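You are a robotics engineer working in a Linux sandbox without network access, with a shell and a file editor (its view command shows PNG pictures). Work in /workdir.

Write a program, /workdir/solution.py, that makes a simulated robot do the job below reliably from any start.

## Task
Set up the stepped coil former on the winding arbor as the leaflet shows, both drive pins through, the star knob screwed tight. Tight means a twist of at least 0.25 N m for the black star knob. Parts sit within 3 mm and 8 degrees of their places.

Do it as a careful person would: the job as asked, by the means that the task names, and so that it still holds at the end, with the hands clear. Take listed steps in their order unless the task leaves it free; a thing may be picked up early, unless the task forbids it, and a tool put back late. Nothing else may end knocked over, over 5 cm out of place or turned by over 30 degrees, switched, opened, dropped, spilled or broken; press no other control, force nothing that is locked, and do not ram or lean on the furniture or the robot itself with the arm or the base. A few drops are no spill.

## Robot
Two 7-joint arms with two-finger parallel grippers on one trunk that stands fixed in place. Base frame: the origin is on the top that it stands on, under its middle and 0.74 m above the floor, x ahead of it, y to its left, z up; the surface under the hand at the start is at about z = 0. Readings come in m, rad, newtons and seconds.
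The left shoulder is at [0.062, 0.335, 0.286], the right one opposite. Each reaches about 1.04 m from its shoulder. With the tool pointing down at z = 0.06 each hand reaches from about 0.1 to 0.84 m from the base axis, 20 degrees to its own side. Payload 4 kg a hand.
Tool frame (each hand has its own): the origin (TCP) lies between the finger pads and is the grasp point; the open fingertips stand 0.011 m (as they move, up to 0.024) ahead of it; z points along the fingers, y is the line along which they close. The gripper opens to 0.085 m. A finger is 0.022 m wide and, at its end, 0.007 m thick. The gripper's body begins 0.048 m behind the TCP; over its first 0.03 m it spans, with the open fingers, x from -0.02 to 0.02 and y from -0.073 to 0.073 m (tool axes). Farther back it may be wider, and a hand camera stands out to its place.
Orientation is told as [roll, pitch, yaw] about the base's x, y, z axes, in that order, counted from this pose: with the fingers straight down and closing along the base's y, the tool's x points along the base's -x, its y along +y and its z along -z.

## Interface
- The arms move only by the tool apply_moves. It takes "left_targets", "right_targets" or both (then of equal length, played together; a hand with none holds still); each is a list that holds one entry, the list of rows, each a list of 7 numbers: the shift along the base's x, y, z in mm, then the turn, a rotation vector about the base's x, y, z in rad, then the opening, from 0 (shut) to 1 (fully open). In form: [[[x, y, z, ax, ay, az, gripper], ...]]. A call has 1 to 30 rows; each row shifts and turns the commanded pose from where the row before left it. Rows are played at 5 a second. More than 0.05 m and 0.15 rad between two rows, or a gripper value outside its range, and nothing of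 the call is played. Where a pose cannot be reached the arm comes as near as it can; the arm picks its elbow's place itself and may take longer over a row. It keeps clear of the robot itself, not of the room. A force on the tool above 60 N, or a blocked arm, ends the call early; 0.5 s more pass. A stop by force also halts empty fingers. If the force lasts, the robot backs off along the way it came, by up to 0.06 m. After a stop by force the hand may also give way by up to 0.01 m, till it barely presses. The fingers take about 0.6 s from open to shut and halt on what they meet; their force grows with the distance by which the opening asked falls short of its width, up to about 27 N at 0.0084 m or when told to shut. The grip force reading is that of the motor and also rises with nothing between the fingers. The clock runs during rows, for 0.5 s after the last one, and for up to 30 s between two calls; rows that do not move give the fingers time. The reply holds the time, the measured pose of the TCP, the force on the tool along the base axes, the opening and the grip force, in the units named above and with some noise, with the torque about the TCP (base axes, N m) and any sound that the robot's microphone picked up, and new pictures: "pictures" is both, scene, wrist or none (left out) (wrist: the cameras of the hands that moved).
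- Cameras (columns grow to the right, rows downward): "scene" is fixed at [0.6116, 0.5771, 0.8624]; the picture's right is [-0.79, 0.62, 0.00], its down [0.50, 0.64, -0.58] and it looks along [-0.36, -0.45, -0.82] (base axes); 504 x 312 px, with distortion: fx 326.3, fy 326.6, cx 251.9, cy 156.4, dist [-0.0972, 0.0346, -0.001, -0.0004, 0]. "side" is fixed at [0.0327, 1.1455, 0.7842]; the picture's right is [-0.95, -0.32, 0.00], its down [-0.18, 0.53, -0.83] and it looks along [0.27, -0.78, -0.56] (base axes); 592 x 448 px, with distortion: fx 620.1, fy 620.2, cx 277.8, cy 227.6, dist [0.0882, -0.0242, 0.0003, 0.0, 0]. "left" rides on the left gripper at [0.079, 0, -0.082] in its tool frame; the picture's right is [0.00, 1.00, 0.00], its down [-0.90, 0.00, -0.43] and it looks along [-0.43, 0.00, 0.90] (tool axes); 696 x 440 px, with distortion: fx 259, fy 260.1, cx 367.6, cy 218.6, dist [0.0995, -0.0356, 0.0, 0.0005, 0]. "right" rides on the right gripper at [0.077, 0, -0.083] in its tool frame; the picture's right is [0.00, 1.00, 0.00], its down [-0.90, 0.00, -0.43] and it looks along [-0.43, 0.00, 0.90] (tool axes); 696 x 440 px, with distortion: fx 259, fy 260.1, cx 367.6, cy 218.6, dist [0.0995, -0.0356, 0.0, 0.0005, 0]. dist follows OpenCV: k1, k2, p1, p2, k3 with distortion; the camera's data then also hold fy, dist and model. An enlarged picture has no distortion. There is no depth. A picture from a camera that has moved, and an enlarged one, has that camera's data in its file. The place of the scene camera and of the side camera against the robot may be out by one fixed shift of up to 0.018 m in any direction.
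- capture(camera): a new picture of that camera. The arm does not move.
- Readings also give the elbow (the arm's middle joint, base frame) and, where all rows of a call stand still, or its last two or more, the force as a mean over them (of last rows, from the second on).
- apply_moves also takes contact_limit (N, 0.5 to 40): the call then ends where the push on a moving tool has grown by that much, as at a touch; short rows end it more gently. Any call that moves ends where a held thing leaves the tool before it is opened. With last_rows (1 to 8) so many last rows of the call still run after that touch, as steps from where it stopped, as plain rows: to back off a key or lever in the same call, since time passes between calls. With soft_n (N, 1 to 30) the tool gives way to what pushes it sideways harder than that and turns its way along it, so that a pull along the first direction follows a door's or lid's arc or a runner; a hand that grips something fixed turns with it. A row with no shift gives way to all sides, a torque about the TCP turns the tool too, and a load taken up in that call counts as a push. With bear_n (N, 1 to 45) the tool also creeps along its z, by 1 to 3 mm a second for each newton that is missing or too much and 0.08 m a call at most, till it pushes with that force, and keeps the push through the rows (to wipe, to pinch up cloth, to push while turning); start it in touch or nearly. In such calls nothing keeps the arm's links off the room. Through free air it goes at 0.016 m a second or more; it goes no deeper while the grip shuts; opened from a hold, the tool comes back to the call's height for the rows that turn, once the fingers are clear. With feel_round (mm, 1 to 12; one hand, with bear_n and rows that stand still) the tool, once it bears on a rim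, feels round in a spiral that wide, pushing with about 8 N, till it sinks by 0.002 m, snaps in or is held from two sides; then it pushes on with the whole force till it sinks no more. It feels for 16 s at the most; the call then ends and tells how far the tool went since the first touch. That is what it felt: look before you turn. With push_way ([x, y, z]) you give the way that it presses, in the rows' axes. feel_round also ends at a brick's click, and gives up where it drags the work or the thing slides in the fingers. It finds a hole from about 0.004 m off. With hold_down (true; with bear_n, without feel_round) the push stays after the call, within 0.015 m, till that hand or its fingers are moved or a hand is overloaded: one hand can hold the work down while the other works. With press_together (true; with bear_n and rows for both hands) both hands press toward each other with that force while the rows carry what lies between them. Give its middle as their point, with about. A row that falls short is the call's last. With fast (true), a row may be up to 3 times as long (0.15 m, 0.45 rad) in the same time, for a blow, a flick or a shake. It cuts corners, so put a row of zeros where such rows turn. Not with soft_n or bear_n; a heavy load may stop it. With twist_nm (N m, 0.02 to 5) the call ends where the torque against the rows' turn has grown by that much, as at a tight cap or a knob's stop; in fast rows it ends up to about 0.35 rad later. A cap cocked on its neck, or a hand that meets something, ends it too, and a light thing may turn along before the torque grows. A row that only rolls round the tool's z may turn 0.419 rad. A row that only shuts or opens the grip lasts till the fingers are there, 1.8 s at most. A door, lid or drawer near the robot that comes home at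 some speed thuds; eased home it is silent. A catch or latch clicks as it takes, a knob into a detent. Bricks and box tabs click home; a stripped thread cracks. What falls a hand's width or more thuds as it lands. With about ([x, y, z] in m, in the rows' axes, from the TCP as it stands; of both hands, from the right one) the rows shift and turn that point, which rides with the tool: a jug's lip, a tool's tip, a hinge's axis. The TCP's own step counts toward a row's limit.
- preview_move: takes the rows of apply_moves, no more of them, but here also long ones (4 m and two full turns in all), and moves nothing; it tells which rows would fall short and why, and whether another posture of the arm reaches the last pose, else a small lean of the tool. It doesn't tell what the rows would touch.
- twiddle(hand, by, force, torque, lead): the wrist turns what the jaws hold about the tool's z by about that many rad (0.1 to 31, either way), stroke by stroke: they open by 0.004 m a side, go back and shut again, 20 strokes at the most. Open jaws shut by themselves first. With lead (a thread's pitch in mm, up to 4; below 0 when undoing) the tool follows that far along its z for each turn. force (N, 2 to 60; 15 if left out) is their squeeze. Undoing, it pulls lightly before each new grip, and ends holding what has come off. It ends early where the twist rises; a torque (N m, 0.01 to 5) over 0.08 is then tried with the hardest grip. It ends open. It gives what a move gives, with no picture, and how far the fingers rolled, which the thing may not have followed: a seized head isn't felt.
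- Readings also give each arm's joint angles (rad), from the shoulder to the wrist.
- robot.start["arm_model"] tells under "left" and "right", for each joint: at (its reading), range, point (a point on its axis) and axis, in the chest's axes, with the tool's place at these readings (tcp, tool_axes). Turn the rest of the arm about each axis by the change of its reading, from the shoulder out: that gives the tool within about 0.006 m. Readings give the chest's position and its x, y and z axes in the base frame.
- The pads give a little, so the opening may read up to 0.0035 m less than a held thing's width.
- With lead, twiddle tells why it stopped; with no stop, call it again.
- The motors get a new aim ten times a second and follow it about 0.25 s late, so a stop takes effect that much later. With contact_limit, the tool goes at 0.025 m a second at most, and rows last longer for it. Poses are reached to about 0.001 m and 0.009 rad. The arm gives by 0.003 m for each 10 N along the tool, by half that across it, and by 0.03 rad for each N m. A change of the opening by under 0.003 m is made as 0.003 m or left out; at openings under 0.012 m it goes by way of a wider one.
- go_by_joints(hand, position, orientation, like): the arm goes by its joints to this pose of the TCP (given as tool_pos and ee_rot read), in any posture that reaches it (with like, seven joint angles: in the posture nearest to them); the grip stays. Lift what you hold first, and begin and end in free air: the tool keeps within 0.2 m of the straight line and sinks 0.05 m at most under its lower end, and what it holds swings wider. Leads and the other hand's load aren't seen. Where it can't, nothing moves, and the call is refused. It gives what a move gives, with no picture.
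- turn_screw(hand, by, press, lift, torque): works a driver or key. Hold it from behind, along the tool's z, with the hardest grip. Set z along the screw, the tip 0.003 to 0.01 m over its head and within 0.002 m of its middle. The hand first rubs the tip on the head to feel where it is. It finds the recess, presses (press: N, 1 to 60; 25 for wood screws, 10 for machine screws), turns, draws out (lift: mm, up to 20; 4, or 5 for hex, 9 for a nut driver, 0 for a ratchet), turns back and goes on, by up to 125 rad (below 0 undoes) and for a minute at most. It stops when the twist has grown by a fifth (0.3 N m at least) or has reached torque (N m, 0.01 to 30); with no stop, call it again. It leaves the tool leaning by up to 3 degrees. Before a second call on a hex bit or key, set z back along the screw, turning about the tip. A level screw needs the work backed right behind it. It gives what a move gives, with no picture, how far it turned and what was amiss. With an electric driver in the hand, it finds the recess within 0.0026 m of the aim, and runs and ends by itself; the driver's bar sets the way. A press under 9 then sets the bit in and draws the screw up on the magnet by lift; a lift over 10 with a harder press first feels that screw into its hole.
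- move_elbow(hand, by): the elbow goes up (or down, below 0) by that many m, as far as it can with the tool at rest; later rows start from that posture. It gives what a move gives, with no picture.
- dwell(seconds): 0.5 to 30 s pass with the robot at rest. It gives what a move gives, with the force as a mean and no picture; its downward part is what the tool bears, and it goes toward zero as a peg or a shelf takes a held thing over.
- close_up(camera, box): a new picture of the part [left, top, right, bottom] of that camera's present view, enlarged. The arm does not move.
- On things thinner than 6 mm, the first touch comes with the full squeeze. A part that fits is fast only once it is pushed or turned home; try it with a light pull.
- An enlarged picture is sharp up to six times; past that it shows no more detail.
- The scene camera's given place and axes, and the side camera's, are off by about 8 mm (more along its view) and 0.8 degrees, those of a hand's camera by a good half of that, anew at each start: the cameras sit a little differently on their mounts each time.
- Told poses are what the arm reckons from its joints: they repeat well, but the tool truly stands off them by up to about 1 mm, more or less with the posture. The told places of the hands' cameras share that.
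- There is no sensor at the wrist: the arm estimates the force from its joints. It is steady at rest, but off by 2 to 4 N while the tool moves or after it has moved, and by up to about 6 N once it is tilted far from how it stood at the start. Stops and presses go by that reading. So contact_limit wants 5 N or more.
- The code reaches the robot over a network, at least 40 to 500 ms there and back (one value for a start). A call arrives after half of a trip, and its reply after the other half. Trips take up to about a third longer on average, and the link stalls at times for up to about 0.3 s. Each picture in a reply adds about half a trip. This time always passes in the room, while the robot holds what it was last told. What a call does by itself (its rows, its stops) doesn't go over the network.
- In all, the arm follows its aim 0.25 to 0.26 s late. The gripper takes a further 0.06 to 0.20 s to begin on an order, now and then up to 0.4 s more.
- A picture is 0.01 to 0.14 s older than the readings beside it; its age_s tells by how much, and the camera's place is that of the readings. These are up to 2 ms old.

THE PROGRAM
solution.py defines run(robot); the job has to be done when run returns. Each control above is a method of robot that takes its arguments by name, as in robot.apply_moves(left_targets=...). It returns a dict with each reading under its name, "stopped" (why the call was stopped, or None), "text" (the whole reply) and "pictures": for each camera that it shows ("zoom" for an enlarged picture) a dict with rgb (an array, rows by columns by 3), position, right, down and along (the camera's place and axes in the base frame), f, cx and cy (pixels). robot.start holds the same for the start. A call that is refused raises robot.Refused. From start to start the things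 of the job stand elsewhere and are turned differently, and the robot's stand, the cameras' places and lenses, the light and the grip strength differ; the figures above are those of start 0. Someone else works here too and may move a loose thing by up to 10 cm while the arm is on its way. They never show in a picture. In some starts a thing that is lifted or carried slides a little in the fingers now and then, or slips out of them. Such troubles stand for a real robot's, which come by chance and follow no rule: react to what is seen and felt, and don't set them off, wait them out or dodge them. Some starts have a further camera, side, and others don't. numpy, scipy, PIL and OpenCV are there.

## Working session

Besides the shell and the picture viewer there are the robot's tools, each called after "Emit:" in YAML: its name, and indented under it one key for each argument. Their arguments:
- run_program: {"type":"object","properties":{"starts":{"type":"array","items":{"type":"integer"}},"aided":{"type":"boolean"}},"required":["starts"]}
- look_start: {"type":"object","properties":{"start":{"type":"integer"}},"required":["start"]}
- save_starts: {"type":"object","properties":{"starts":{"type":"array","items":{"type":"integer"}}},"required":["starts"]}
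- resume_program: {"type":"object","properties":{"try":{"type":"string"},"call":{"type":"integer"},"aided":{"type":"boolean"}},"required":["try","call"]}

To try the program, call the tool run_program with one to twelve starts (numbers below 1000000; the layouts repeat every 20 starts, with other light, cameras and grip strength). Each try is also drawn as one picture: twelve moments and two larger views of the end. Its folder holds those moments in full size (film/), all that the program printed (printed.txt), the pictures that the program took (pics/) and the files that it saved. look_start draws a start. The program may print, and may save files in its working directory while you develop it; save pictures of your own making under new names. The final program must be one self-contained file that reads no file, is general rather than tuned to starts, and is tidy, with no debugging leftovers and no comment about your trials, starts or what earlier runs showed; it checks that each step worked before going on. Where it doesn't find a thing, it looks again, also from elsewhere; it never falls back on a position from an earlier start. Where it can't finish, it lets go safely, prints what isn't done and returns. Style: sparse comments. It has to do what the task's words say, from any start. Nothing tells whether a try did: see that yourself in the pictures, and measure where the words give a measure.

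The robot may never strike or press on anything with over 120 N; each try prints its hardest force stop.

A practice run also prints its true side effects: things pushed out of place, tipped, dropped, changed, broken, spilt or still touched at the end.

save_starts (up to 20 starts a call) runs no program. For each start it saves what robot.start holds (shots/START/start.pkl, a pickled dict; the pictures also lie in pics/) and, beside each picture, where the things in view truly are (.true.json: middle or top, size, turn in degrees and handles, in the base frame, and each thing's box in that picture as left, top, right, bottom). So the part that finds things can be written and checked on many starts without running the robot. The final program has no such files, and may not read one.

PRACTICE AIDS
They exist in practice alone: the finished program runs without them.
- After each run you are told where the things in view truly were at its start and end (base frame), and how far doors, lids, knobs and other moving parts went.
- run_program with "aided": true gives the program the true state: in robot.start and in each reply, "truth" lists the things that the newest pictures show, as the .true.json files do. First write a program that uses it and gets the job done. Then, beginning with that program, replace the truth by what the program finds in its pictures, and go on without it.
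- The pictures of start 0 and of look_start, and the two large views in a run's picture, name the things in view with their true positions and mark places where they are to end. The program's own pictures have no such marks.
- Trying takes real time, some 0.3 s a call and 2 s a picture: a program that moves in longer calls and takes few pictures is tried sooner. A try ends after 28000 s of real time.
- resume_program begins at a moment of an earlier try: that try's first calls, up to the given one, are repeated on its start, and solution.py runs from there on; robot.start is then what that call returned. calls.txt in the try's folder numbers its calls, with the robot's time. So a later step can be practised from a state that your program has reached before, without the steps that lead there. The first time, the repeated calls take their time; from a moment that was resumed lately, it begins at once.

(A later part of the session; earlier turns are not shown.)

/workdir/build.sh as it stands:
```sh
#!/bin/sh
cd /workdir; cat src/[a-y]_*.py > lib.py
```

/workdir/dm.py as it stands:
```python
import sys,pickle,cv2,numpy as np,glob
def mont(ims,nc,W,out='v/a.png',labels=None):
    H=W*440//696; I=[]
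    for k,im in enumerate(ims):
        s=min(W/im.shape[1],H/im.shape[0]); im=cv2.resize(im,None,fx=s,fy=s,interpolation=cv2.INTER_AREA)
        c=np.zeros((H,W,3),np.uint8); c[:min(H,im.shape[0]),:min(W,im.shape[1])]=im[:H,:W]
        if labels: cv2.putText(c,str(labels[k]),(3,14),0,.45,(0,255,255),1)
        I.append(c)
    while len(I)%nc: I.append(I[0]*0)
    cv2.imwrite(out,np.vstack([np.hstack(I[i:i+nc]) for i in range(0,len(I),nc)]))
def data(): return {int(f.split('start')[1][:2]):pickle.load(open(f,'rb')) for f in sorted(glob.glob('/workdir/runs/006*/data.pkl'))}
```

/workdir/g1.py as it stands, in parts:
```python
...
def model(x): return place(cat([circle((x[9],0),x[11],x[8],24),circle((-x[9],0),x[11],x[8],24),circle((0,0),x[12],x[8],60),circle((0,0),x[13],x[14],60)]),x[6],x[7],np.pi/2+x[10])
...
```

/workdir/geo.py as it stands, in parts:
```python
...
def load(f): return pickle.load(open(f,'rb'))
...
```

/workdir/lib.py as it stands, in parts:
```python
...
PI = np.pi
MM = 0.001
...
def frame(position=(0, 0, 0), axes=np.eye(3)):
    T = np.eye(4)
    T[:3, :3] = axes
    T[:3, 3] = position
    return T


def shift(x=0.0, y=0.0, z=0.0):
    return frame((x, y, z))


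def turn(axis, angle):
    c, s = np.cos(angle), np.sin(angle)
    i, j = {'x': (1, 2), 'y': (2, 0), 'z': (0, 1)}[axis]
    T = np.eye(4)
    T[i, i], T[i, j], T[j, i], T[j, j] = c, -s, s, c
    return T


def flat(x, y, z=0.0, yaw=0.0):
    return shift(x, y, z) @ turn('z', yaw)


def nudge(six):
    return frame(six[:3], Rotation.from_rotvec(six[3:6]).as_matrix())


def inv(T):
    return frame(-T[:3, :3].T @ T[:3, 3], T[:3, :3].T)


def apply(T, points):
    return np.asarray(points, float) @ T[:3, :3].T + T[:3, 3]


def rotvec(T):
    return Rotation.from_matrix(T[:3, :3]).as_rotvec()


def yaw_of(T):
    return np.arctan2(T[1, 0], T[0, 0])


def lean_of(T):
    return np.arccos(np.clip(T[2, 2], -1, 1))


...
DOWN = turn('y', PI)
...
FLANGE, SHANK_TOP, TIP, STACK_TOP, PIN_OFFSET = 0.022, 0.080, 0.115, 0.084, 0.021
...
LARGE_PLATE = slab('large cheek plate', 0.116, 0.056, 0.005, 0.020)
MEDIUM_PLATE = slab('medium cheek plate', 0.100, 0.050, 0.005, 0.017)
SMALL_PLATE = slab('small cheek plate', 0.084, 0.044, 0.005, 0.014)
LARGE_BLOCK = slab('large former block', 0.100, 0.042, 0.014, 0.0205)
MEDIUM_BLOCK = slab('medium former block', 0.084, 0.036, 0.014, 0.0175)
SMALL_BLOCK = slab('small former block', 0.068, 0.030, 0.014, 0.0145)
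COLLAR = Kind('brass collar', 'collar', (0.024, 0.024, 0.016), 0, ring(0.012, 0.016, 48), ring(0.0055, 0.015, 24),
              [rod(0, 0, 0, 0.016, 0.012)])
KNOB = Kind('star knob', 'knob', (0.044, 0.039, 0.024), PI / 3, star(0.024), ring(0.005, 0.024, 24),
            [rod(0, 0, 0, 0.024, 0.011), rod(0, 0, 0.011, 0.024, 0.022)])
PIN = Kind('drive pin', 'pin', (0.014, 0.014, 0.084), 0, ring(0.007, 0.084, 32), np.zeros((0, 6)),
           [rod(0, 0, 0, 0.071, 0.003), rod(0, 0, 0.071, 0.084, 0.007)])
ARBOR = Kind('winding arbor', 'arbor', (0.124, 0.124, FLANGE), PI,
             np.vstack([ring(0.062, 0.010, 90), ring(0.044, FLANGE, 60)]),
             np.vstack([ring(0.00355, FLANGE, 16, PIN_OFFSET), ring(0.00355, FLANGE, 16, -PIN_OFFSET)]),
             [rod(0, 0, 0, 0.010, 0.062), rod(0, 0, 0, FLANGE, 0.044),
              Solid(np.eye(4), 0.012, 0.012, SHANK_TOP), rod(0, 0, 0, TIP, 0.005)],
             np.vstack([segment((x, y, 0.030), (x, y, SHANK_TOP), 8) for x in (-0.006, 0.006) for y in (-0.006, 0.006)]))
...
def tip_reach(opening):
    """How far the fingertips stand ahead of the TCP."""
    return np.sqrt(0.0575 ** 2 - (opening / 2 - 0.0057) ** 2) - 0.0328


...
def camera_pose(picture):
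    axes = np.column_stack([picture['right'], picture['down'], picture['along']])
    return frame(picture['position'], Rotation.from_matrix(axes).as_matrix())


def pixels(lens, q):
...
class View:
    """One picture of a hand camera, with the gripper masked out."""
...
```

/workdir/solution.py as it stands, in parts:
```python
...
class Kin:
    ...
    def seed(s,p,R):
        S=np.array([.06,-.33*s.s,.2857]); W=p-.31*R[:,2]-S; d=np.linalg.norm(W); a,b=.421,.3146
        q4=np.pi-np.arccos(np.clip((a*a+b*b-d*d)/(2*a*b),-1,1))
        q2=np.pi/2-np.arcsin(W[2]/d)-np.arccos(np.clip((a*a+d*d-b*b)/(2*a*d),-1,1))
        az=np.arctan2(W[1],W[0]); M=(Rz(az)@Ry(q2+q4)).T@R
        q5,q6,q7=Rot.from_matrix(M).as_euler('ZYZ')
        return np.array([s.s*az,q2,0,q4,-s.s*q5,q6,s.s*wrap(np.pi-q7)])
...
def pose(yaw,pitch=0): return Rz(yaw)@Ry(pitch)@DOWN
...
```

```bash
cd /workdir && cat > src/c_arm.py <<'E'


# ---------------------------------------------------------------- the arms

OPEN = 0.085
SHOULDER, UPPER_ARM, FOREARM, HAND = np.array([0.06, -0.33, 0.2857]), 0.421, 0.3146, 0.31


class Trouble(Exception):
    """A step did not work and may be tried again."""


class Arm:
    def __init__(self, robot, name):
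        self.robot, self.name, self.side = robot, name, 1 if name == 'right' else -1
        self.model, self.chest = robot.start['arm_model'][name], np.array(robot.start['chest position'])
        self.read(robot.start)
        self.opening = min(self.width, OPEN)
        self.mount = inv(self.pose) @ camera_pose(robot.start['pictures'][name])
        self.fix, self.grey = np.eye(4), None

    def read(self, reply):
        axes = Rotation.from_euler('xyz', reply[self.name + '_ee_rot']).as_matrix()
        self.pose = frame(reply[self.name + '_tool_pos'], axes) @ DOWN
        self.width, self.force, self.joints = (
            np.array(reply[f'{self.name}_{key}']) for key in ('grip_width', 'force', 'joint angles'))
        self.stopped, self.text = reply['stopped'], reply['text']

    def posture(self, pose):
        """Joint angles for a pose with the elbow straight above the line to the wrist; None out of reach."""
        wrist = pose[:3, 3] - HAND * pose[:3, 2] - SHOULDER * (1, self.side, 1)
        a, b, d = UPPER_ARM, FOREARM, np.linalg.norm(wrist)
        if not 0.245 < d < 0.715:
            return None
        elbow = PI - np.arccos((a * a + b * b - d * d) / (2 * a * b))
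        shoulder = np.arccos(wrist[2] / d) - np.arccos((a * a + d * d - b * b) / (2 * a * d))
        heading = np.arctan2(wrist[1], wrist[0])
        M = inv(turn('z', heading) @ turn('y', shoulder + elbow)) @ pose
        roll, bend, spin = np.arctan2(M[1, 2], M[0, 2]), lean_of(M), np.arctan2(M[2, 1], M[2, 0])
        return np.array([heading, shoulder, 0, elbow, -roll, bend, spin]) * np.where([1, 0, 1, 0, 1, 0, 1], self.side, 1)

    def forward(self, joints):
        """The tool's pose, and points along the arm, at these joint angles."""
        T, points = shift(*self.chest), []
        for angle, at, point, axis in zip(joints, *(np.array(self.model[k]) for k in ('at', 'point', 'axis'))):
            points.append(apply(T, point))
            T = T @ shift(*point) @ nudge(np.r_[0, 0, 0, axis * (angle - at)]) @ shift(*-point)
        return T @ frame(self.model['tcp'], np.transpose(self.model['tool_axes'])), np.array(points[2:])

    def rows(self, start, target, step):
        move, spin = target[:3, 3] - start[:3, 3], rotvec(target @ inv(start))
        count = int(max(1, np.ceil(np.linalg.norm(move) / step), np.ceil(np.linalg.norm(spin) / 0.12)))
        return [[*(move / count / MM).tolist(), *(spin / count).tolist(), self.opening / OPEN]] * count

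    def play(self, rows, **options):
        for first in range(0, len(rows), 30):
            self.read(self.robot.apply_moves(**{self.name + '_targets': [rows[first:first + 30]]},
                                             pictures='none', **options))
            if self.stopped:
                break

    def still(self, count):
        return [[0.0] * 6 + [self.opening / OPEN]] * count

    def move(self, target, step=0.025, **options):
        self.play(self.rows(self.pose, target, step) + self.still(1), **options)

    def settle(self, target, tolerance=0.25 * MM):
        for _ in range(4):
            off = inv(target) @ self.pose
            if np.linalg.norm(off[:3, 3]) < tolerance and np.linalg.norm(rotvec(off)) < 0.006:
                return
            self.move(target)

    def grip(self, opening):
        self.opening = float(np.clip(opening, 0, OPEN))
        self.play(self.still(2))

    def reaches(self, *poses):
        rows = [self.rows(a, b, 1.0) for a, b in zip((self.pose,) + poses, poses)]
        return 'fall short' not in self.robot.preview_move(**{self.name + '_targets': [sum(rows, [])[:30]]})['text']

    def swing(self, target):
        angles = Rotation.from_matrix((target @ DOWN)[:3, :3]).as_euler('xyz')
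        self.read(self.robot.go_by_joints(hand=self.name, position=target[:3, 3].tolist(), orientation=angles.tolist(),
                                          like=self.posture(target).tolist()))

    def look(self, point=None, radius=0.0):
        """A picture of all that the camera sees, or an enlarged one round a point."""
        if point is None:
            picture = self.robot.capture(camera=self.name)['pictures'][self.name]
        else:
            lens = self.robot.start['pictures'][self.name]
            q = apply(inv(self.pose @ self.mount @ self.fix), point)
            size = np.array(lens['rgb'].shape[1::-1])
            half = np.clip(lens['f'] * radius / max(q[2], 0.03), 40, 350)
            middle = np.clip(pixels(lens, q), 20, size - 20)
            box = np.r_[np.maximum(middle - half, 0), np.minimum(middle + half, size)]
            picture = self.robot.close_up(camera=self.name, box=[int(b) for b in box])['pictures']['zoom']
        return View(picture, self.fix, camera_pose(picture) @ inv(self.mount), float(self.width), self.grey)
E
cat > exp1.py <<'E'

import pickle
np.set_printoptions(precision=4,suppress=True,linewidth=170)
def hold(tilt,along,low,width):
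    return shift(along,0,low+.011*abs(np.sin(tilt)))@turn('y',tilt)@DOWN@shift(z=-tip_reach(width))
def run(robot):
    R,L=Arm(robot,'right'),Arm(robot,'left'); out={}
    truth={}
    for t in robot.start['truth']: truth.setdefault(t['name'],[]).append(t)
    print(robot.start['truth'][0])
    def P(kind,i=0):
        t=truth[[n for n in truth if kind.name in n][0]][i]; c=t['centre']
        return flat(c[0],c[1],c[2]-t['size'][2]/2,np.radians(t.get('yaw_deg',t.get('turn',t.get('yaw',0)))))
    A=P(ARBOR); A[2,3]=0
    park={R:flat(.36,-.38,.5,-1.57)@DOWN,L:flat(.3,.55,.45,1.57)@DOWN}
    def rep(a,s): print(s,a.pose[:3,3],'w',a.width,'F',a.force,a.stopped)
    def pic(a,n,p=None,r=0):
        v=a.look(p,r); out[n]=v.lens; cv2.imwrite(n+'.png',v.lens['rgb'][:,:,::-1])
    L.swing(park[L])
    R.swing(A@shift(z=.16)@DOWN); R.grip(.056)
    for dx in (0,.019,-.019,.026,-.026):
        R.move(A@shift(dx,0,.085)@DOWN); R.move(A@shift(dx,0,.038)@DOWN,.002,contact_limit=6); rep(R,f'palm {dx}')
        R.move(A@shift(dx,0,.085)@DOWN)
    R.move(A@shift(z=.2)@DOWN)
    z=FLANGE; last=R
    jobs=[(R,LARGE_PLATE,0,.38),(R,LARGE_BLOCK,0,.38),(L,LARGE_PLATE,1,.3),(R,MEDIUM_BLOCK,0,0.2),(L,MEDIUM_PLATE,0,0),(R,SMALL_BLOCK,0,0),(L,SMALL_PLATE,0,0),(R,PIN,0,0),(R,PIN,1,0),(R,COLLAR,0,0),(R,KNOB,0,0)]
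    truth['large cheek plate'].sort(key=lambda t:t['centre'][1])
    for n,(a,k,i,tilt) in enumerate(jobs):
        if a is not last: last.swing(park[last]); last=a
        low={'plate':-.003,'block':.002,'pin':.066,'collar':.003,'knob':.008}[k.family]
        g=hold(tilt,0,low,k.width); p=P(k,i)
        if k.family in('pin','collar'): p=flat(*p[:3,3],-PI/2)
        per=k.period or PI
        c=[p@turn('z',j*per)@g for j in range(int(round(2*PI/per)))]
        G=min((x for x in c if a.posture(x) is not None),key=lambda x:abs(a.posture(x)[6]))
        up=shift(z=.12)
        a.swing(up@G); a.grip(k.width+.02); pic(a,f'{n}_look',p[:3,3],.08)
        a.move(shift(z=.025)@G); a.settle(shift(z=.025)@G); a.move(G,.004,contact_limit=8); rep(a,f'{n} down {G[:3,3]}')
        a.grip(0); rep(a,'shut')
        a.move(shift(z=.01)@G,.004); a.move(shift(z=.2-.02)@G); rep(a,'lifted')
        Q=A@shift(z=z)
        if k is PIN: Q=A@shift((-1)**i*.021,0,STACK_TOP-.071)
        if a is L: Q=Q@turn('z',PI)
        H=Q@g; clear=(TIP if k is not PIN else STACK_TOP)+.006-Q[2,3]
        a.swing(shift(z=clear+.05)@H); a.move(shift(z=clear)@H); a.settle(shift(z=clear)@H); rep(a,'hover')
        pic(a,f'{n}_hover')
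        extra={'plate':.004,'knob':.011}.get(k.family,0)
        a.move(shift(z=extra)@H,.004,contact_limit=8); rep(a,f'in {(shift(z=extra)@H)[:3,3]}')
        pic(a,f'{n}_in')
        if k is KNOB:
            r=robot.twiddle(hand=a.name,by=31,force=20,torque=.4,lead=1.5); a.read(r); print(r['text'][:900]); a.opening=float(a.width)
            r=robot.twiddle(hand=a.name,by=31,force=20,torque=.4,lead=1.5); a.read(r); print(r['text'][:900]); a.opening=float(a.width)
        else: a.grip(k.width+.014)
        a.move(flat(0,0,.2-a.pose[2,3])@a.pose); pic(a,f'{n}_after',A[:3,3]+(0,0,.05),.08)
        if k is not PIN: z+=k.height
    pickle.dump(out,open('out.pkl','wb'))
E
python - <<'E'
import json;print(json.load(open('/workdir/shots/1/pics/000_scene.true.json')) if 0 else open(__import__('glob').glob('/workdir/shots/1/**/*scene*true.json',recursive=True)[0]).read()[:500])
E
sh build.sh; cat lib.py exp1.py > solution.py
python - <<'E'
import sys; sys.path.insert(0,'/workdir')
from lib import *
import pickle,types,kin
s=pickle.load(open('/workdir/shots/1/start.pkl','rb'))
for h in('right','left'):
    a=Arm(types.SimpleNamespace(start=s),h); k=kin.Kin(s,h)
    T=flat(.3,.05,.1,-1.2*a.side)@turn('y',.4)@DOWN
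    print(a.posture(T).round(3),k.seed(T[:3,3],T[:3,:3]).round(3)); print((inv(T)@a.forward(a.posture(T))[0]).round(3))
E
```

```text
{"time_s": 0.0, "things": [{"name": "large cheek plate", "centre": [0.225, 0.259, 0.019], "size": [0.116, 0.056, 0.005], "yaw": -92.0, "tilt": 0, "foot_top_z": [0.016, 0.021], "box": [183, 161, 221, 188]}, {"name": "large former block", "centre": [0.173, -0.02, 0.007], "size": [0.1, 0.042, 0.014], "yaw": 128.0, "tilt": 0, "foot_top_z": [0.0, 0.014], "box": [256, 226, 296, 246]}, {"name": "large cheek plate", "centre": [0.32, 0.4, 0.019], "size": [0.116, 0.056, 0.005], "yaw": -92.0, "tilt": 0, "f
[ 0.756  0.537  0.     2.016 -0.748  0.559  1.823] [ 0.756  0.537  0.     2.016 -0.748  0.559  1.823]
[[ 1.    -0.     0.     0.001]
 [ 0.     1.    -0.    -0.001]
 [-0.     0.     1.    -0.   ]
 [ 0.     0.     0.     1.   ]]
[ 0.533  0.452 -0.     2.208 -0.804  0.563  2.115] [ 0.533  0.452  0.     2.208 -0.804  0.563  2.115]
[[ 1.    -0.    -0.     0.001]
 [ 0.     1.     0.     0.   ]
 [ 0.    -0.     1.    -0.   ]
 [ 0.     0.     0.     1.   ]]
```

Emit:
run_program:
  starts: [21]
  aided: true

```text
start 21: the program crashed; ended at 261 s after 118 calls; force stops 0; side effects: none; picture: runs/007_start21/film.png
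truly, at the start (base frame, m): large cheek plate middle [0.225, 0.259, 0.019], turned -92.0 degrees; large former block middle [0.173, -0.02, 0.007], turned 128.0 degrees; large cheek plate middle [0.32, 0.4, 0.019], turned -92.0 degrees; medium former block middle [0.131, 0.097, 0.007], turned 94.0 degrees; medium cheek plate middle [0.23, 0.403, 0.019], turned -92.0 degrees; small former block middle [0.461, -0.254, 0.007], turned -94.0 degrees; small cheek plate middle [0.315, 0.256, 0.019], turned -92.0 degrees; red-headed drive pin middle [0.401, -0.113, 0.046], turned -90.0 degrees; red-headed drive pin middle [0.4, -0.157, 0.046], turned -90.0 degrees; brass collar middle [0.275, -0.221, 0.008], turned -103.0 degrees; black star knob middle [0.355, -0.229, 0.012], turned 113.0 degrees; coil former leaflet middle [0.544, 0.153, 0.133], turned -103.0 degrees; winding arbor middle [0.32, 0.04, 0.058], turned -90.0 degrees; small blue-ended wire reel middle [0.645, 0.47, 0.031], turned -90.0 degrees; small black-ended wire reel middle [0.66, 0.57, 0.04], turned -90.0 degrees; ribbed plywood board middle [0.272, 0.329, 0.008], turned -92.0 degrees
truly, at the end (base frame, m): large cheek plate middle [0.32, 0.04, 0.025], turned -89.0 degrees; large former block middle [0.32, 0.04, 0.034], turned -90.0 degrees; large cheek plate middle [0.32, 0.04, 0.044], turned -90.0 degrees; medium former block middle [0.32, 0.04, 0.053], turned 90.0 degrees; medium cheek plate middle [0.23, 0.403, 0.019], turned -92.0 degrees; small former block middle [0.461, -0.254, 0.007], turned -94.0 degrees; small cheek plate middle [0.315, 0.256, 0.019], turned -92.0 degrees; red-headed drive pin middle [0.401, -0.113, 0.046], turned -90.0 degrees; red-headed drive pin middle [0.4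, -0.157, 0.046], turned -90.0 degrees; brass collar middle [0.275, -0.221, 0.008], turned -103.0 degrees; black star knob middle [0.355, -0.229, 0.012], turned 113.0 degrees
 25 (right hand): the force on the tool changed by as much as was asked; the commanded pose now lies on the row's line, as far along as the tool got
palm -0.019 [0.3203 0.0592 0.0419] w 0.0563 F [1.  0.2 1. ] stopped in row 25 (right hand): the force on the tool changed by as much as was asked; the commanded pose now lies on the row's line, as far along as the tool got
palm 0.026 [0.3198 0.0142 0.042 ] w 0.0563 F [ 0.2 -1.1  0.4] stopped in row 24 (right hand): the force on the tool changed by as much as was asked; the commanded pose now lies on the row's line, as far along as the tool got
palm -0.026 [0.3204 0.0665 0.0422] w 0.0563 F [ 1.5 -0.8  4.7] None
0 down [0.2247 0.2515 0.0363] [0.2239 0.2513 0.0355] w 0.076 F [ 0.7  0.4 -0.4] None
shut [0.224  0.2514 0.0359] w 0.056 F [ 0.3  0.1 -0.5] None
lifted [0.224  0.2514 0.2164] w 0.056 F [ 1.1 -0.4 -1.8] None
hover [0.3199 0.0323 0.1404] w 0.056 F [ 0.1 -1.8 -0.3] None
in [0.32   0.0325 0.0458] [0.3199 0.033  0.0475] w 0.056 F [-0.7 -0.3 -0.5] None
1 down [ 0.1678 -0.0134  0.0271] [ 0.1672 -0.014   0.0271] w 0.0621 F [ 1.  -0.6  0.1] None
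shut [ 0.1678 -0.0136  0.0271] w 0.0419 F [ 1.2  0.8 -0.3] None
lifted [ 0.1676 -0.0136  0.2068] w 0.0419 F [ 1.4  0.6 -1. ] None
hover [0.3204 0.0314 0.1483] w 0.0419 F [ 0.1 -0.6  0. ] None
in [0.32   0.0316 0.0541] [0.3203 0.033  0.056 ] w 0.0419 F [-0.9  3.3  1. ] None
2 down [0.3202 0.406  0.036 ] [0.3208 0.4062 0.0359] w 0.0765 F [ 0.  -1.2 -0.5] None
shut [0.3206 0.4065 0.0361] w 0.056 F [-0.3 -1.6 -1. ] None
lifted [0.3202 0.4063 0.2159] w 0.056 F [-2.3 -0.1 -1. ] None
hover [0.3198 0.0457 0.1406] w 0.056 F [-0.9 -1.1 -1.7] None
in [0.32   0.046  0.0645] [0.3203 0.0463 0.0648] w 0.056 F [-1.   1.4  0.2] None
3 down [0.1313 0.0924 0.0271] [0.1314 0.0931 0.0278] w 0.056 F [ 0.4 -0.3  1. ] None
shut [0.1316 0.0932 0.028 ] w 0.036 F [-0.6  0.5  0.2] None
lifted [0.131  0.0913 0.2075] w 0.036 F [-0.3 -0.1 -0.9] None
hover [0.3197 0.0359 0.1485] w 0.036 F [ 0.5 -0.6  1. ] None
in [0.32   0.0354 0.0731] [0.3195 0.0362 0.0739] w 0.036 F [0.2 1.7 3.4] None
Traceback (most recent call last):
  File "solution.py", line 558, in run
    G=min((x for x in c if a.posture(x) is not None),key=lambda x:abs(a.posture(x)[6]))
ValueError: min() iterable argument is empty
```

```bash
cd /workdir && head -6 runs/007_start21/printed.txt | cut -c1-200; cat runs/007_start21/calls.txt | tail -30 | tr '\n' ';'; cd runs/007_start21; python - <<'E'
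import sys; sys.path.insert(0,'/workdir')
from dm import *
n=[f'{i}_{k}' for i in (0,1,3) for k in ('look','hover','in','after')]
mont([cv2.imread(x+'.png') for x in n],4,440,'/workdir/v/a.png',n)
E
```

```text
{'name': 'large cheek plate', 'centre': [0.225, 0.259, 0.019], 'size': [0.116, 0.056, 0.005], 'yaw': -92.0, 'tilt': 0, 'foot_top_z': [0.016, 0.021]}
palm 0 [0.3197 0.04   0.0669] w 0.056 F [0.  0.  0.6] stopped in row 12 (right hand): the force on the tool changed by as much as was asked; the commanded pose now lies on the row's line, as far along
palm 0.019 [0.3201 0.0215 0.0419] w 0.0563 F [ 0.2 -1.1  0.8] stopped in row 25 (right hand): the force on the tool changed by as much as was asked; the commanded pose now lies on the row's line, as f
palm -0.019 [0.3203 0.0592 0.0419] w 0.0563 F [1.  0.2 1. ] stopped in row 25 (right hand): the force on the tool changed by as much as was asked; the commanded pose now lies on the row's line, as far
palm 0.026 [0.3198 0.0142 0.042 ] w 0.0563 F [ 0.2 -1.1  0.4] stopped in row 24 (right hand): the force on the tool changed by as much as was asked; the commanded pose now lies on the row's line, as f
palm -0.026 [0.3204 0.0665 0.0422] w 0.0563 F [ 1.5 -0.8  4.7] None
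89 206.7 s capture;90 208.3 s apply_moves;91 210.6 s apply_moves;92 210.9 s close_up;93 215.5 s go_by_joints;94 220.6 s go_by_joints;95 221.8 s apply_moves;96 222.2 s close_up;97 224.2 s apply_moves;98 225.4 s apply_moves;99 226.7 s apply_moves;100 227.9 s apply_moves;101 229.1 s apply_moves;102 231.5 s apply_moves;103 233.2 s apply_moves;104 234.8 s apply_moves;105 237.2 s apply_moves;106 239.7 s go_by_joints;107 241.2 s apply_moves;108 242.4 s apply_moves;109 243.7 s apply_moves;110 244.9 s apply_moves;111 246.2 s apply_moves;112 246.5 s capture;113 251.5 s apply_moves;114 251.9 s capture;115 253.5 s apply_moves;116 255.7 s apply_moves;117 256.1 s close_up;118 260.4 s go_by_joints;
```

View /workdir/v/a.png

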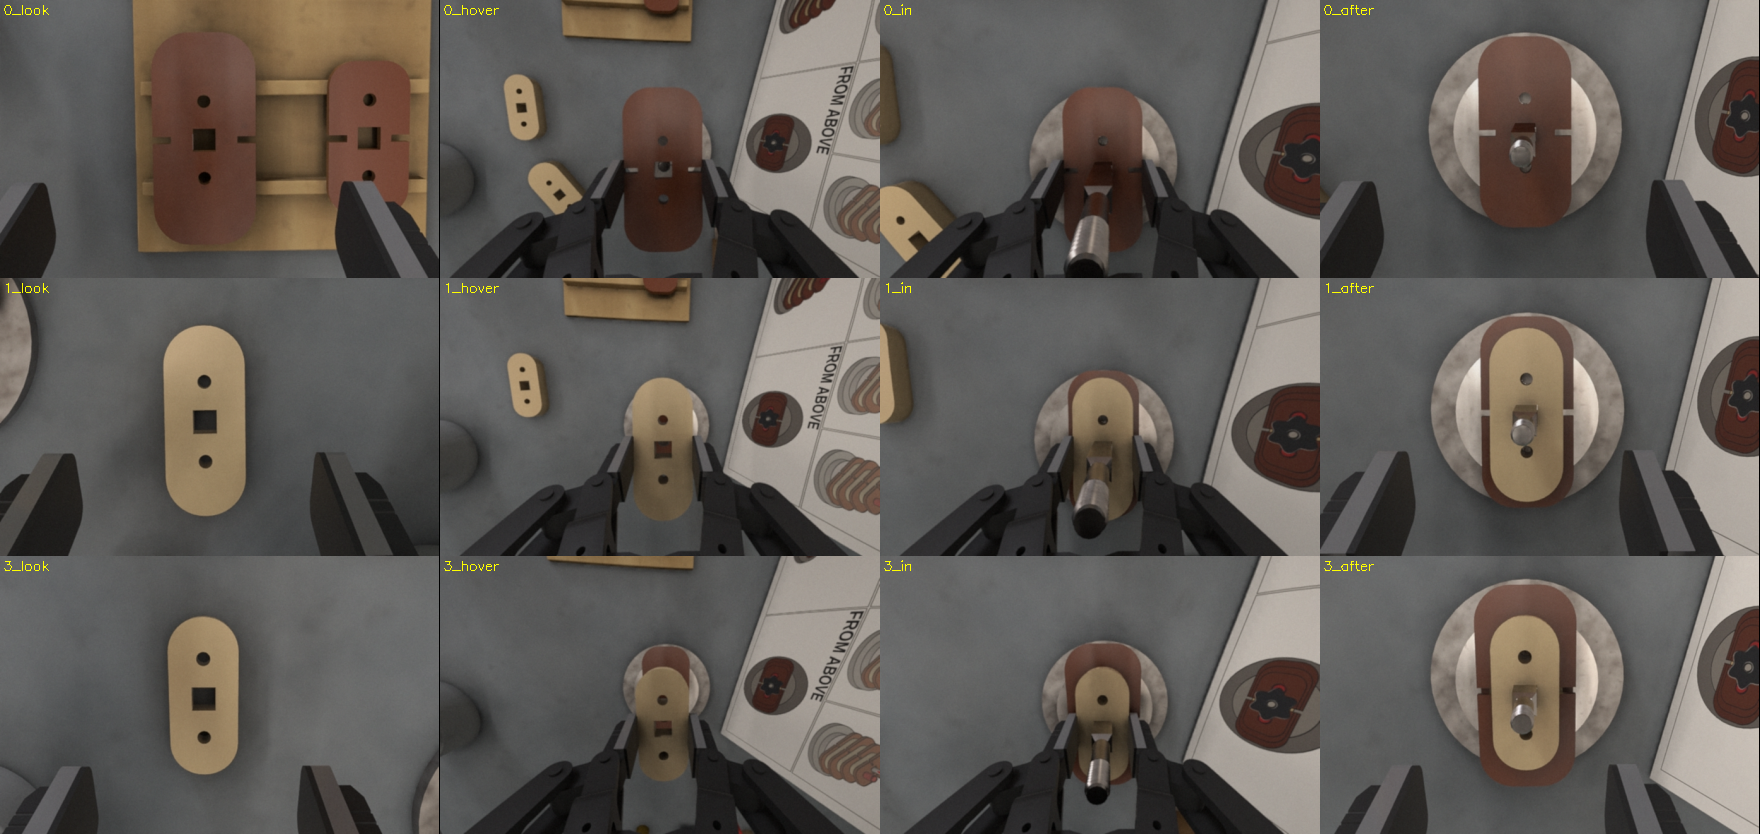

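```bash
cd /workdir && sed -i 's/(L,MEDIUM_PLATE,0,0),(R,SMALL_BLOCK,0,0),(L,SMALL_PLATE,0,0)/(R,MEDIUM_PLATE,0,0.3),(R,SMALL_BLOCK,0,0),(R,SMALL_PLATE,0,0.1)/; s/for dx in (0,.019,-.019,.026,-.026)/for dx in ()/; s/    print(robot.start\[.truth.\]\[0\])//' exp1.py && sed -i "s/def rep(a,s): print/def rep(a,s):\n        if n>3: print/" exp1.py && cat lib.py exp1.py > solution.py
```

```text
(no output)
```

Emit:
run_program:
  starts: [21]
  aided: true

```text
start 21: the program ran to its end; ended at 609 s after 271 calls; force stops 0; side effects: none; picture: runs/008_start21/film.png
truly, at the start (base frame, m): large cheek plate middle [0.225, 0.259, 0.019], turned -92.0 degrees; large former block middle [0.173, -0.02, 0.007], turned 128.0 degrees; large cheek plate middle [0.32, 0.4, 0.019], turned -92.0 degrees; medium former block middle [0.131, 0.097, 0.007], turned 94.0 degrees; medium cheek plate middle [0.23, 0.403, 0.019], turned -92.0 degrees; small former block middle [0.461, -0.254, 0.007], turned -94.0 degrees; small cheek plate middle [0.315, 0.256, 0.019], turned -92.0 degrees; red-headed drive pin middle [0.401, -0.113, 0.046], turned -90.0 degrees; red-headed drive pin middle [0.4, -0.157, 0.046], turned -90.0 degrees; brass collar middle [0.275, -0.221, 0.008], turned -103.0 degrees; black star knob middle [0.355, -0.229, 0.012], turned 113.0 degrees; coil former leaflet middle [0.544, 0.153, 0.133], turned -103.0 degrees; winding arbor middle [0.32, 0.04, 0.058], turned -90.0 degrees; small blue-ended wire reel middle [0.645, 0.47, 0.031], turned -90.0 degrees; small black-ended wire reel middle [0.66, 0.57, 0.04], turned -90.0 degrees; ribbed plywood board middle [0.272, 0.329, 0.008], turned -92.0 degrees
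truly, at the end (base frame, m): large cheek plate middle [0.32, 0.04, 0.025], turned -90.0 degrees; large former block middle [0.32, 0.04, 0.034], turned -90.0 degrees; large cheek plate middle [0.32, 0.04, 0.043], turned -90.0 degrees; medium former block middle [0.32, 0.04, 0.053], turned 90.0 degrees; medium cheek plate middle [0.32, 0.04, 0.062], turned -90.0 degrees; small former block middle [0.32, 0.04, 0.072], turned -91.0 degrees; small cheek plate middle [0.32, 0.04, 0.081], turned -91.0 degrees; red-headed drive pin middle [0.321, 0.018, 0.056], turned -87.0 degrees; red-headed drive pin middle [0.321, 0.061, 0.056], turned -67.0 degrees; brass collar middle [0.32, 0.04, 0.092], turned -103.0 degrees; black star knob middle [0.32, 0.04, 0.115], turned -41.0 degrees; winding arbor middle [0.32, 0.04, 0.058], turned -90.0 degrees; coil former leaflet middle [0.544, 0.153, 0.133], turned -103.0 degrees; ribbed plywood board middle [0.272, 0.329, 0.008], turned -92.0 degrees
in row 21 (right hand): the force on the tool changed by as much as was asked; the commanded pose now lies on the row's line, as far along as the tool got
9 down [ 0.275  -0.221   0.0274] [ 0.2743 -0.2213  0.0273] w 0.044 F [0.5 0.2 0.3] None
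shut [ 0.2745 -0.2212  0.0275] w 0.0232 F [1.4 0.5 0.6] None
lifted [ 0.2751 -0.2212  0.2076] w 0.0232 F [ 0.   0.2 -0.4] None
hover [0.3204 0.0402 0.1484] w 0.0232 F [ 0.3 -0.2 -1.2] None
in [0.32   0.04   0.1114] [0.3199 0.0401 0.1116] w 0.0232 F [ 1.3 -0.2 -0.9] None
10 down [ 0.355 -0.229  0.031] [ 0.3546 -0.2289  0.0304] w 0.0592 F [ 0.6 -1.   2.2] None
shut [ 0.3548 -0.2289  0.0307] w 0.044 F [ 0.3 -1.2  2.3] None
lifted [ 0.3548 -0.229   0.2113] w 0.044 F [-0.3 -0.4 -0.1] None
hover [0.32   0.0404 0.1525] w 0.044 F [ 0.   0.9 -0.7] None
in [0.32  0.04  0.142] [0.3199 0.0401 0.1415] w 0.044 F [-1.5  0.1 -0.5] None
t: 545.7
left_tool_pos: [0.2998, 0.5496, 0.4494]
left_ee_rot: [0.002, -0.003, 1.571]
left_force: [1.1, -1.2, -0.2]
left_mean force: [1.11, -1.22, -0.15]
left_wrist_torque: [0.26, 0.14, 0.17]
left_grip_width: 0.0707
left_grip_force: 0.0
left_joint angles: [-0.599, 0.033, 0.15, 1.37, -0.002, 1.738, 2.32]
left_elbow: [0.0689, 0.343, 0.7061]
right_tool_pos: [0.3199, 0.0409, 0.1384]
right_ee_rot: [0.01, 0.0, 0.345]
right_force: [-0.3, -1.0, -0.2]
right_mean force: [-0.17, -0.88, -0.07]
right_wrist_torque: [0.3, 0.26, -0.16]
right_grip_width: 0.0648
right_grip_force: 0.1
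right_joint angles: [1.628, 0.747, 1.112, 1.772, -0.757, 1.115, -3.054]
right_elbow: [0.052, -0.04, 0.5908]
chest position: [0.0001, 0.0, 0.2859]
chest axes: [[1.0, 0.0, 0.0], [0.0, 1.0, 0.0], [0.0, 0.0, 1.0]]
fingers rolled: 16.93
strokes: 6
t: 606.5
left_tool_pos: [0.2998, 0.5496, 0.4494]
left_ee_rot: [0.002, -0.003, 1.571]
left_force: [0.9, -1.4, -0.2]
left_mean force: [0.93, -1.41, -0.18]
left_wrist_torque: [0.27, 0.13, 0.16]
left_grip_width: 0.0707
left_grip_force: 0.1
left_joint angles: [-0.599, 0.033, 0.15, 1.37, -0.002, 1.738, 2.32]
left_elbow: [0.0689, 0.343, 0.7061]
right_tool_pos: [0.3195, 0.041, 0.1369]
right_ee_rot: [-0.002, -0.003, 0.346]
right_force: [0.4, 0.8, 0.5]
right_mean force: [0.51, 0.55, 0.29]
right_wrist_torque: [0.0, 0.24, -0.08]
right_grip_width: 0.0648
right_grip_force: 0.0
right_joint angles: [1.637, 0.754, 1.115, 1.77, -0.75, 1.112, -3.067]
right_elbow: [0.0489, -0.0381, 0.589]
chest position: [0.0001, 0.0, 0.2859]
chest axes: [[1.0, 0.0, 0.0], [0.0, 1.0, 0.0], [0.0, 0.0, 1.0]]
fingers rolled: 12.566
strokes: 5
```

```bash
cd /workdir && grep -n -A6 -E "^(7|8) down" runs/008_start21/printed.txt | cut -c1-150; cd runs/008_start21; python - <<'E'
import sys; sys.path.insert(0,'/workdir')
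from dm import *
n=[f'{i}_{k}' for i in (7,8,9,10) for k in ('look','hover','in','after')]
mont([cv2.imread(x+'.png') for x in n],4,460,'/workdir/v/a.png',n)
E
```

```text
16:7 down [ 0.401  -0.113   0.0947] [ 0.4009 -0.1127  0.0946] w 0.0339 F [-0.3  0.9  0.5] None
17-shut [ 0.4007 -0.1128  0.0945] w 0.0141 F [-1.1  1.4  0.3] None
18-lifted [ 0.4015 -0.1138  0.275 ] w 0.0141 F [-0.1 -0.5  1. ] None
19-hover [0.3199 0.0184 0.1808] w 0.0141 F [1.2 0.1 0.9] None
20-in [0.32   0.019  0.1037] [0.3205 0.0186 0.1081] w 0.0141 F [-1.6  0.8  0.6] stopped in row 21 (right hand): the force on the tool changed by as mu
21:8 down [ 0.4    -0.157   0.0947] [ 0.3997 -0.1574  0.0946] w 0.0339 F [-0.5  0.   0.5] None
22-shut [ 0.3995 -0.1575  0.0945] w 0.0141 F [-0.6 -0.2  0.8] None
23-lifted [ 0.4001 -0.1568  0.2749] w 0.0141 F [ 1.  -0.3  0. ] None
24-hover [0.3203 0.0601 0.1808] w 0.0141 F [-0.2  0.3 -0.3] None
25-in [0.32   0.061  0.1037] [0.3206 0.0608 0.1081] w 0.0141 F [-0.2 -0.4  0.5] stopped in row 21 (right hand): the force on the tool changed by as mu
26-9 down [ 0.275  -0.221   0.0274] [ 0.2743 -0.2213  0.0273] w 0.044 F [0.5 0.2 0.3] None
27-shut [ 0.2745 -0.2212  0.0275] w 0.0232 F [1.4 0.5 0.6] None
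```

View /workdir/v/a.png

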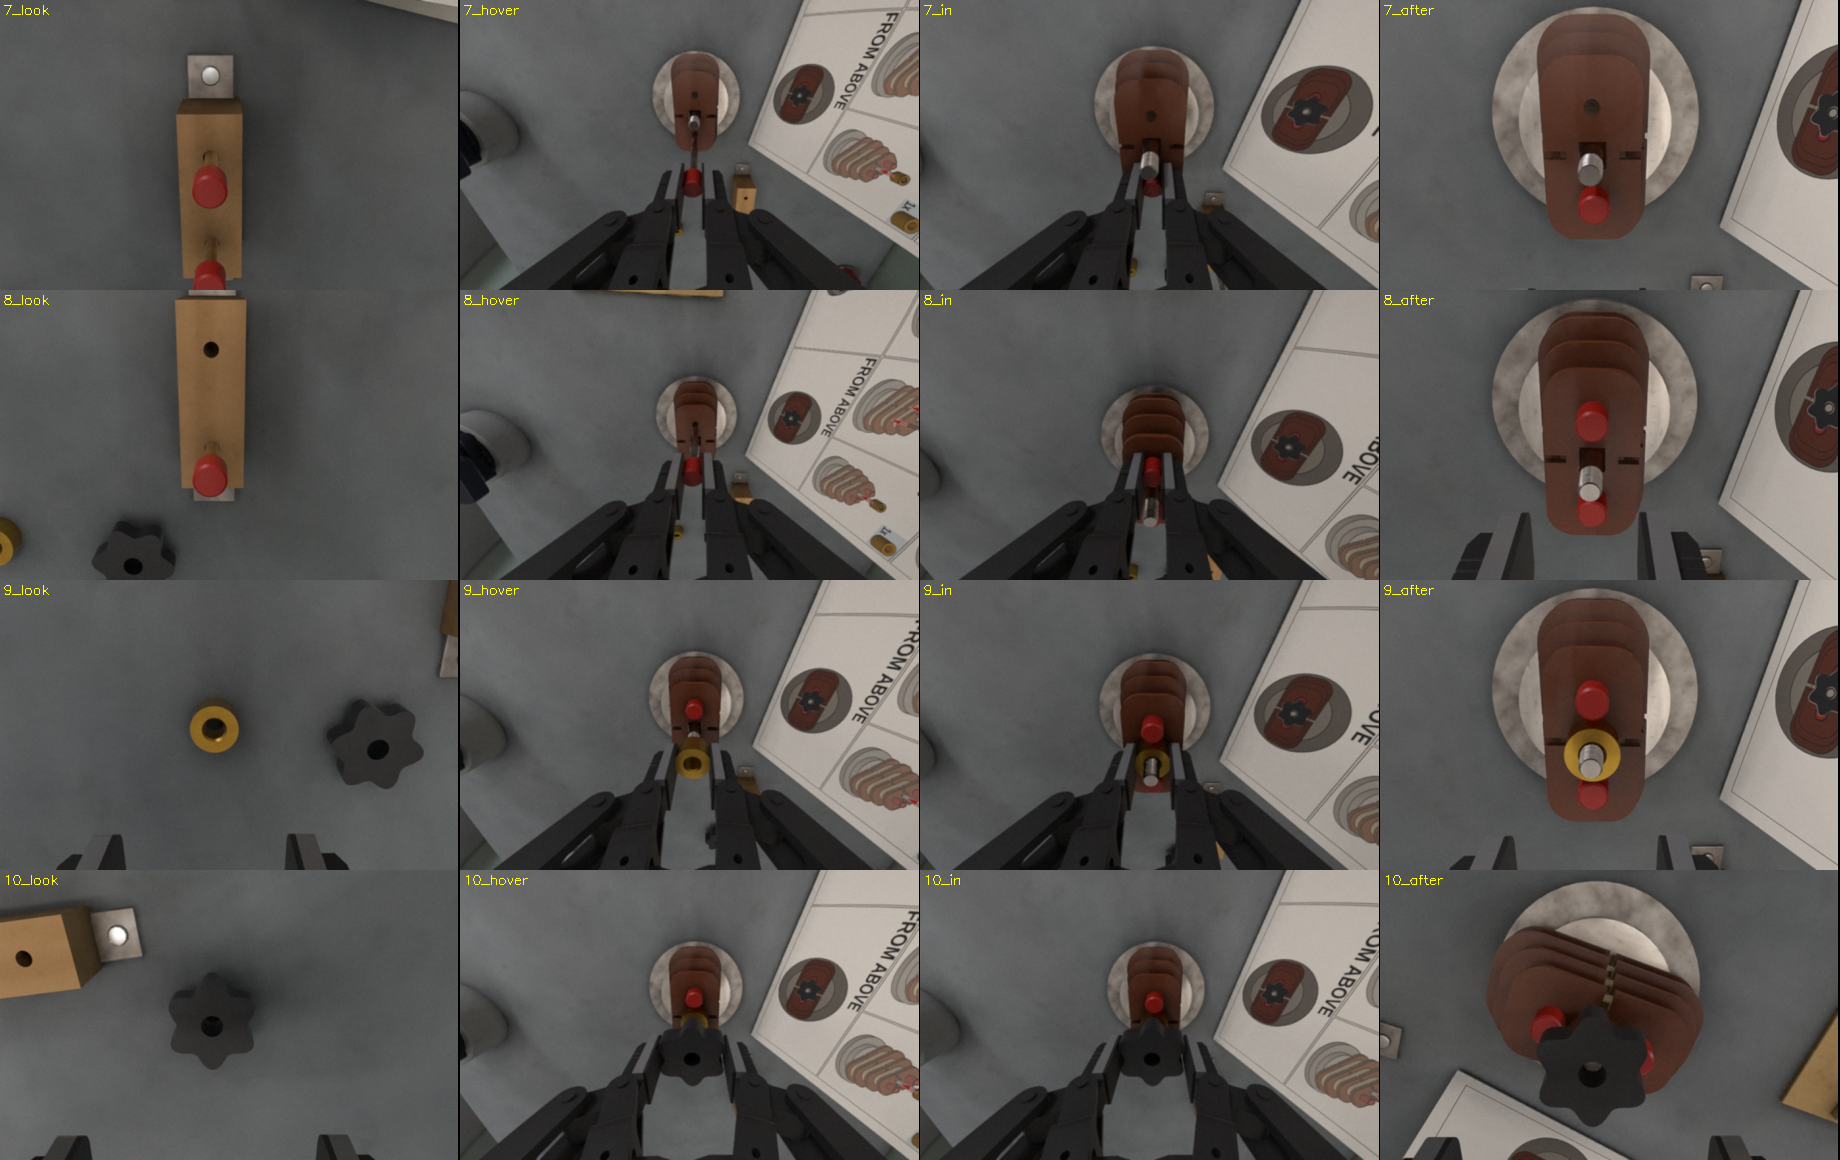

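```bash
cd /workdir && tail -12 runs/008_start21/calls.txt | tr '\n' ';'; cat > exp2.py <<'E'

np.set_printoptions(precision=4,suppress=True,linewidth=170)
def run(robot):
    print([k for k in robot.start])
    for k in range(4):
        r=robot.twiddle(hand='right',by=31,force=20,torque=.4,lead=1.5)
        print(r['t'],r['right_tool_pos'],r['right_ee_rot'],r['right_joint angles'],r['stopped'],'|',r['text'].split('chest axes')[1][58:])
        print([k for k in r if not k.startswith(('left','right'))])
        print([t for t in robot.capture(camera='right')['truth'] if 'knob' in t['name']])
E
cat lib.py exp2.py > solution.py
```

```text
260 471.4 s apply_moves;261 472.7 s apply_moves;262 473.9 s apply_moves;263 475.2 s apply_moves;264 476.5 s apply_moves;265 476.8 s capture;266 478.6 s apply_moves;267 478.9 s capture;268 545.7 s twiddle;269 606.5 s twiddle;270 608.1 s apply_moves;271 608.4 s close_up;
```

Emit:
resume_program:
  try: "008_start21"
  call: 267
  aided: true

```text
start 21: the program ran to its end; ended at 694 s after 8 calls; force stops 0; side effects: none; picture: runs/009_start21/film.png
truly, at the start (base frame, m): large cheek plate middle [0.225, 0.259, 0.019], turned -92.0 degrees; large former block middle [0.173, -0.02, 0.007], turned 128.0 degrees; large cheek plate middle [0.32, 0.4, 0.019], turned -92.0 degrees; medium former block middle [0.131, 0.097, 0.007], turned 94.0 degrees; medium cheek plate middle [0.23, 0.403, 0.019], turned -92.0 degrees; small former block middle [0.461, -0.254, 0.007], turned -94.0 degrees; small cheek plate middle [0.315, 0.256, 0.019], turned -92.0 degrees; red-headed drive pin middle [0.401, -0.113, 0.046], turned -90.0 degrees; red-headed drive pin middle [0.4, -0.157, 0.046], turned -90.0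 degrees; brass collar middle [0.275, -0.221, 0.008], turned -103.0 degrees; black star knob middle [0.355, -0.229, 0.012], turned 113.0 degrees; coil former leaflet middle [0.544, 0.153, 0.133], turned -103.0 degrees; winding arbor middle [0.32, 0.04, 0.058], turned -90.0 degrees; small blue-ended wire reel middle [0.645, 0.47, 0.031], turned -90.0 degrees; small black-ended wire reel middle [0.66, 0.57, 0.04], turned -90.0 degrees; ribbed plywood board middle [0.272, 0.329, 0.008], turned -92.0 degrees
truly, at the end (base frame, m): large cheek plate middle [0.32, 0.04, 0.024], turned -90.0 degrees; large former block middle [0.32, 0.04, 0.034], turned -90.0 degrees; large cheek plate middle [0.32, 0.04, 0.043], turned -90.0 degrees; medium former block middle [0.32, 0.04, 0.053], turned 90.0 degrees; medium cheek plate middle [0.32, 0.04, 0.062], turned -90.0 degrees; small former block middle [0.32, 0.04, 0.072], turned -91.0 degrees; small cheek plate middle [0.32, 0.04, 0.081], turned -91.0 degrees; red-headed drive pin middle [0.321, 0.019, 0.056], turned -87.0 degrees; red-headed drive pin middle [0.321, 0.061, 0.056], turned -67.0 degrees; brass collar middle [0.32, 0.04, 0.092], turned -103.0 degrees; black star knob middle [0.32, 0.04, 0.112], turned -73.0 degrees; winding arbor middle [0.32, 0.04, 0.058], turned -90.0 degrees; coil former leaflet middle [0.544, 0.153, 0.133], turned -103.0 degrees; ribbed plywood board middle [0.272, 0.329, 0.008], turned -92.0 degrees
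['stopped', 'text', 't', 'left_tool_pos', 'left_ee_rot', 'left_force', 'left_wrist_torque', 'left_grip_width', 'left_grip_force', 'left_joint angles', 'left_elbow', 'right_tool_pos', 'right_ee_rot', 'right_force', 'right_wrist_torque', 'right_grip_width', 'right_grip_force', 'right_joint angles', 'right_elbow', 'chest position', 'chest axes', 'taken', 'truth', 'pictures', 'arm_model']
545.7 [0.3199, 0.0411, 0.1387] [-0.002, 0.002, 0.345] [1.639, 0.759, 1.126, 1.763, -0.756, 1.129, -3.06] None | ers rolled: 16.93
strokes: 6
['stopped', 'text', 't', 'chest position', 'chest axes', 'fingers rolled', 'strokes', 'truth', 'pictures']
[{'name': 'black star knob', 'centre': [0.32, 0.04, 0.118], 'size': [0.044, 0.044, 0.024], 'yaw': -40.0, 'tilt': 0, 'foot_top_z': [0.106, 0.13]}]
607.0 [0.3199, 0.0405, 0.1362] [0.019, 0.009, 0.351] [1.607, 0.737, 1.08, 1.773, -0.75, 1.105, -3.053] None | ers rolled: 12.566
strokes: 5
['stopped', 'text', 't', 'chest position', 'chest axes', 'fingers rolled', 'strokes', 'truth', 'pictures']
[{'name': 'black star knob', 'centre': [0.32, 0.04, 0.115], 'size': [0.044, 0.044, 0.024], 'yaw': -40.0, 'tilt': 0, 'foot_top_z': [0.103, 0.127]}]
668.2 [0.3201, 0.0412, 0.1333] [0.004, -0.002, 0.349] [1.628, 0.754, 1.101, 1.775, -0.757, 1.101, -3.056] None | ers rolled: 12.566
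strokes: 5
['stopped', 'text', 't', 'chest position', 'chest axes', 'fingers rolled', 'strokes', 'truth', 'pictures']
[{'name': 'black star knob', 'centre': [0.32, 0.04, 0.112], 'size': [0.044, 0.044, 0.024], 'yaw': -40.0, 'tilt': 0, 'foot_top_z': [0.1, 0.124]}]
692.9 [0.3201, 0.0414, 0.1335] [0.006, -0.005, -2.316] [1.014, 0.538, 0.08, 1.74, -0.047, 0.873, -0.089] the twist at the wrist rose to the torque asked for | ers rolled: 0.471
strokes: 2
stopped: the twist at the wrist rose to the torque asked for
['stopped', 'text', 't', 'chest position', 'chest axes', 'fingers rolled', 'strokes', 'truth', 'pictures']
[{'name': 'black star knob', 'centre': [0.32, 0.04, 0.112], 'size': [0.044, 0.044, 0.024], 'yaw': -73.0, 'tilt': 0, 'foot_top_z': [0.1, 0.124]}]
```

```bash
cd /workdir && ls src && tail -9 runs/009_start21/calls.txt && cat > exp3.py <<'E'

np.set_printoptions(precision=4,suppress=True,linewidth=170)
def run(robot):
    a=Arm(robot,'right')
    def tq():
        r=robot.dwell(seconds=.5); a.read(r)
        print(r['right_wrist_torque'],round(yaw_of(a.pose),3),a.width,[(t['yaw'],t['foot_top_z']) for t in robot.capture(camera='right')['truth'] if 'knob' in t['name']])
    tq(); a.grip(0); tq()
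    for k in range(16):
        a.play([[0,0,0,0,0,-.012,0]]+a.still(1)); tq()
    a.grip(.065); tq()
E
cat lib.py exp3.py > solution.py
```

```text
a_geom.py
b_vis.py
c_arm.py
267 478.9 s capture
268 545.7 s twiddle
269 546.0 s capture
270 607.0 s twiddle
271 607.3 s capture
272 668.2 s twiddle
273 668.5 s capture
274 692.9 s twiddle
275 693.2 s capture
```

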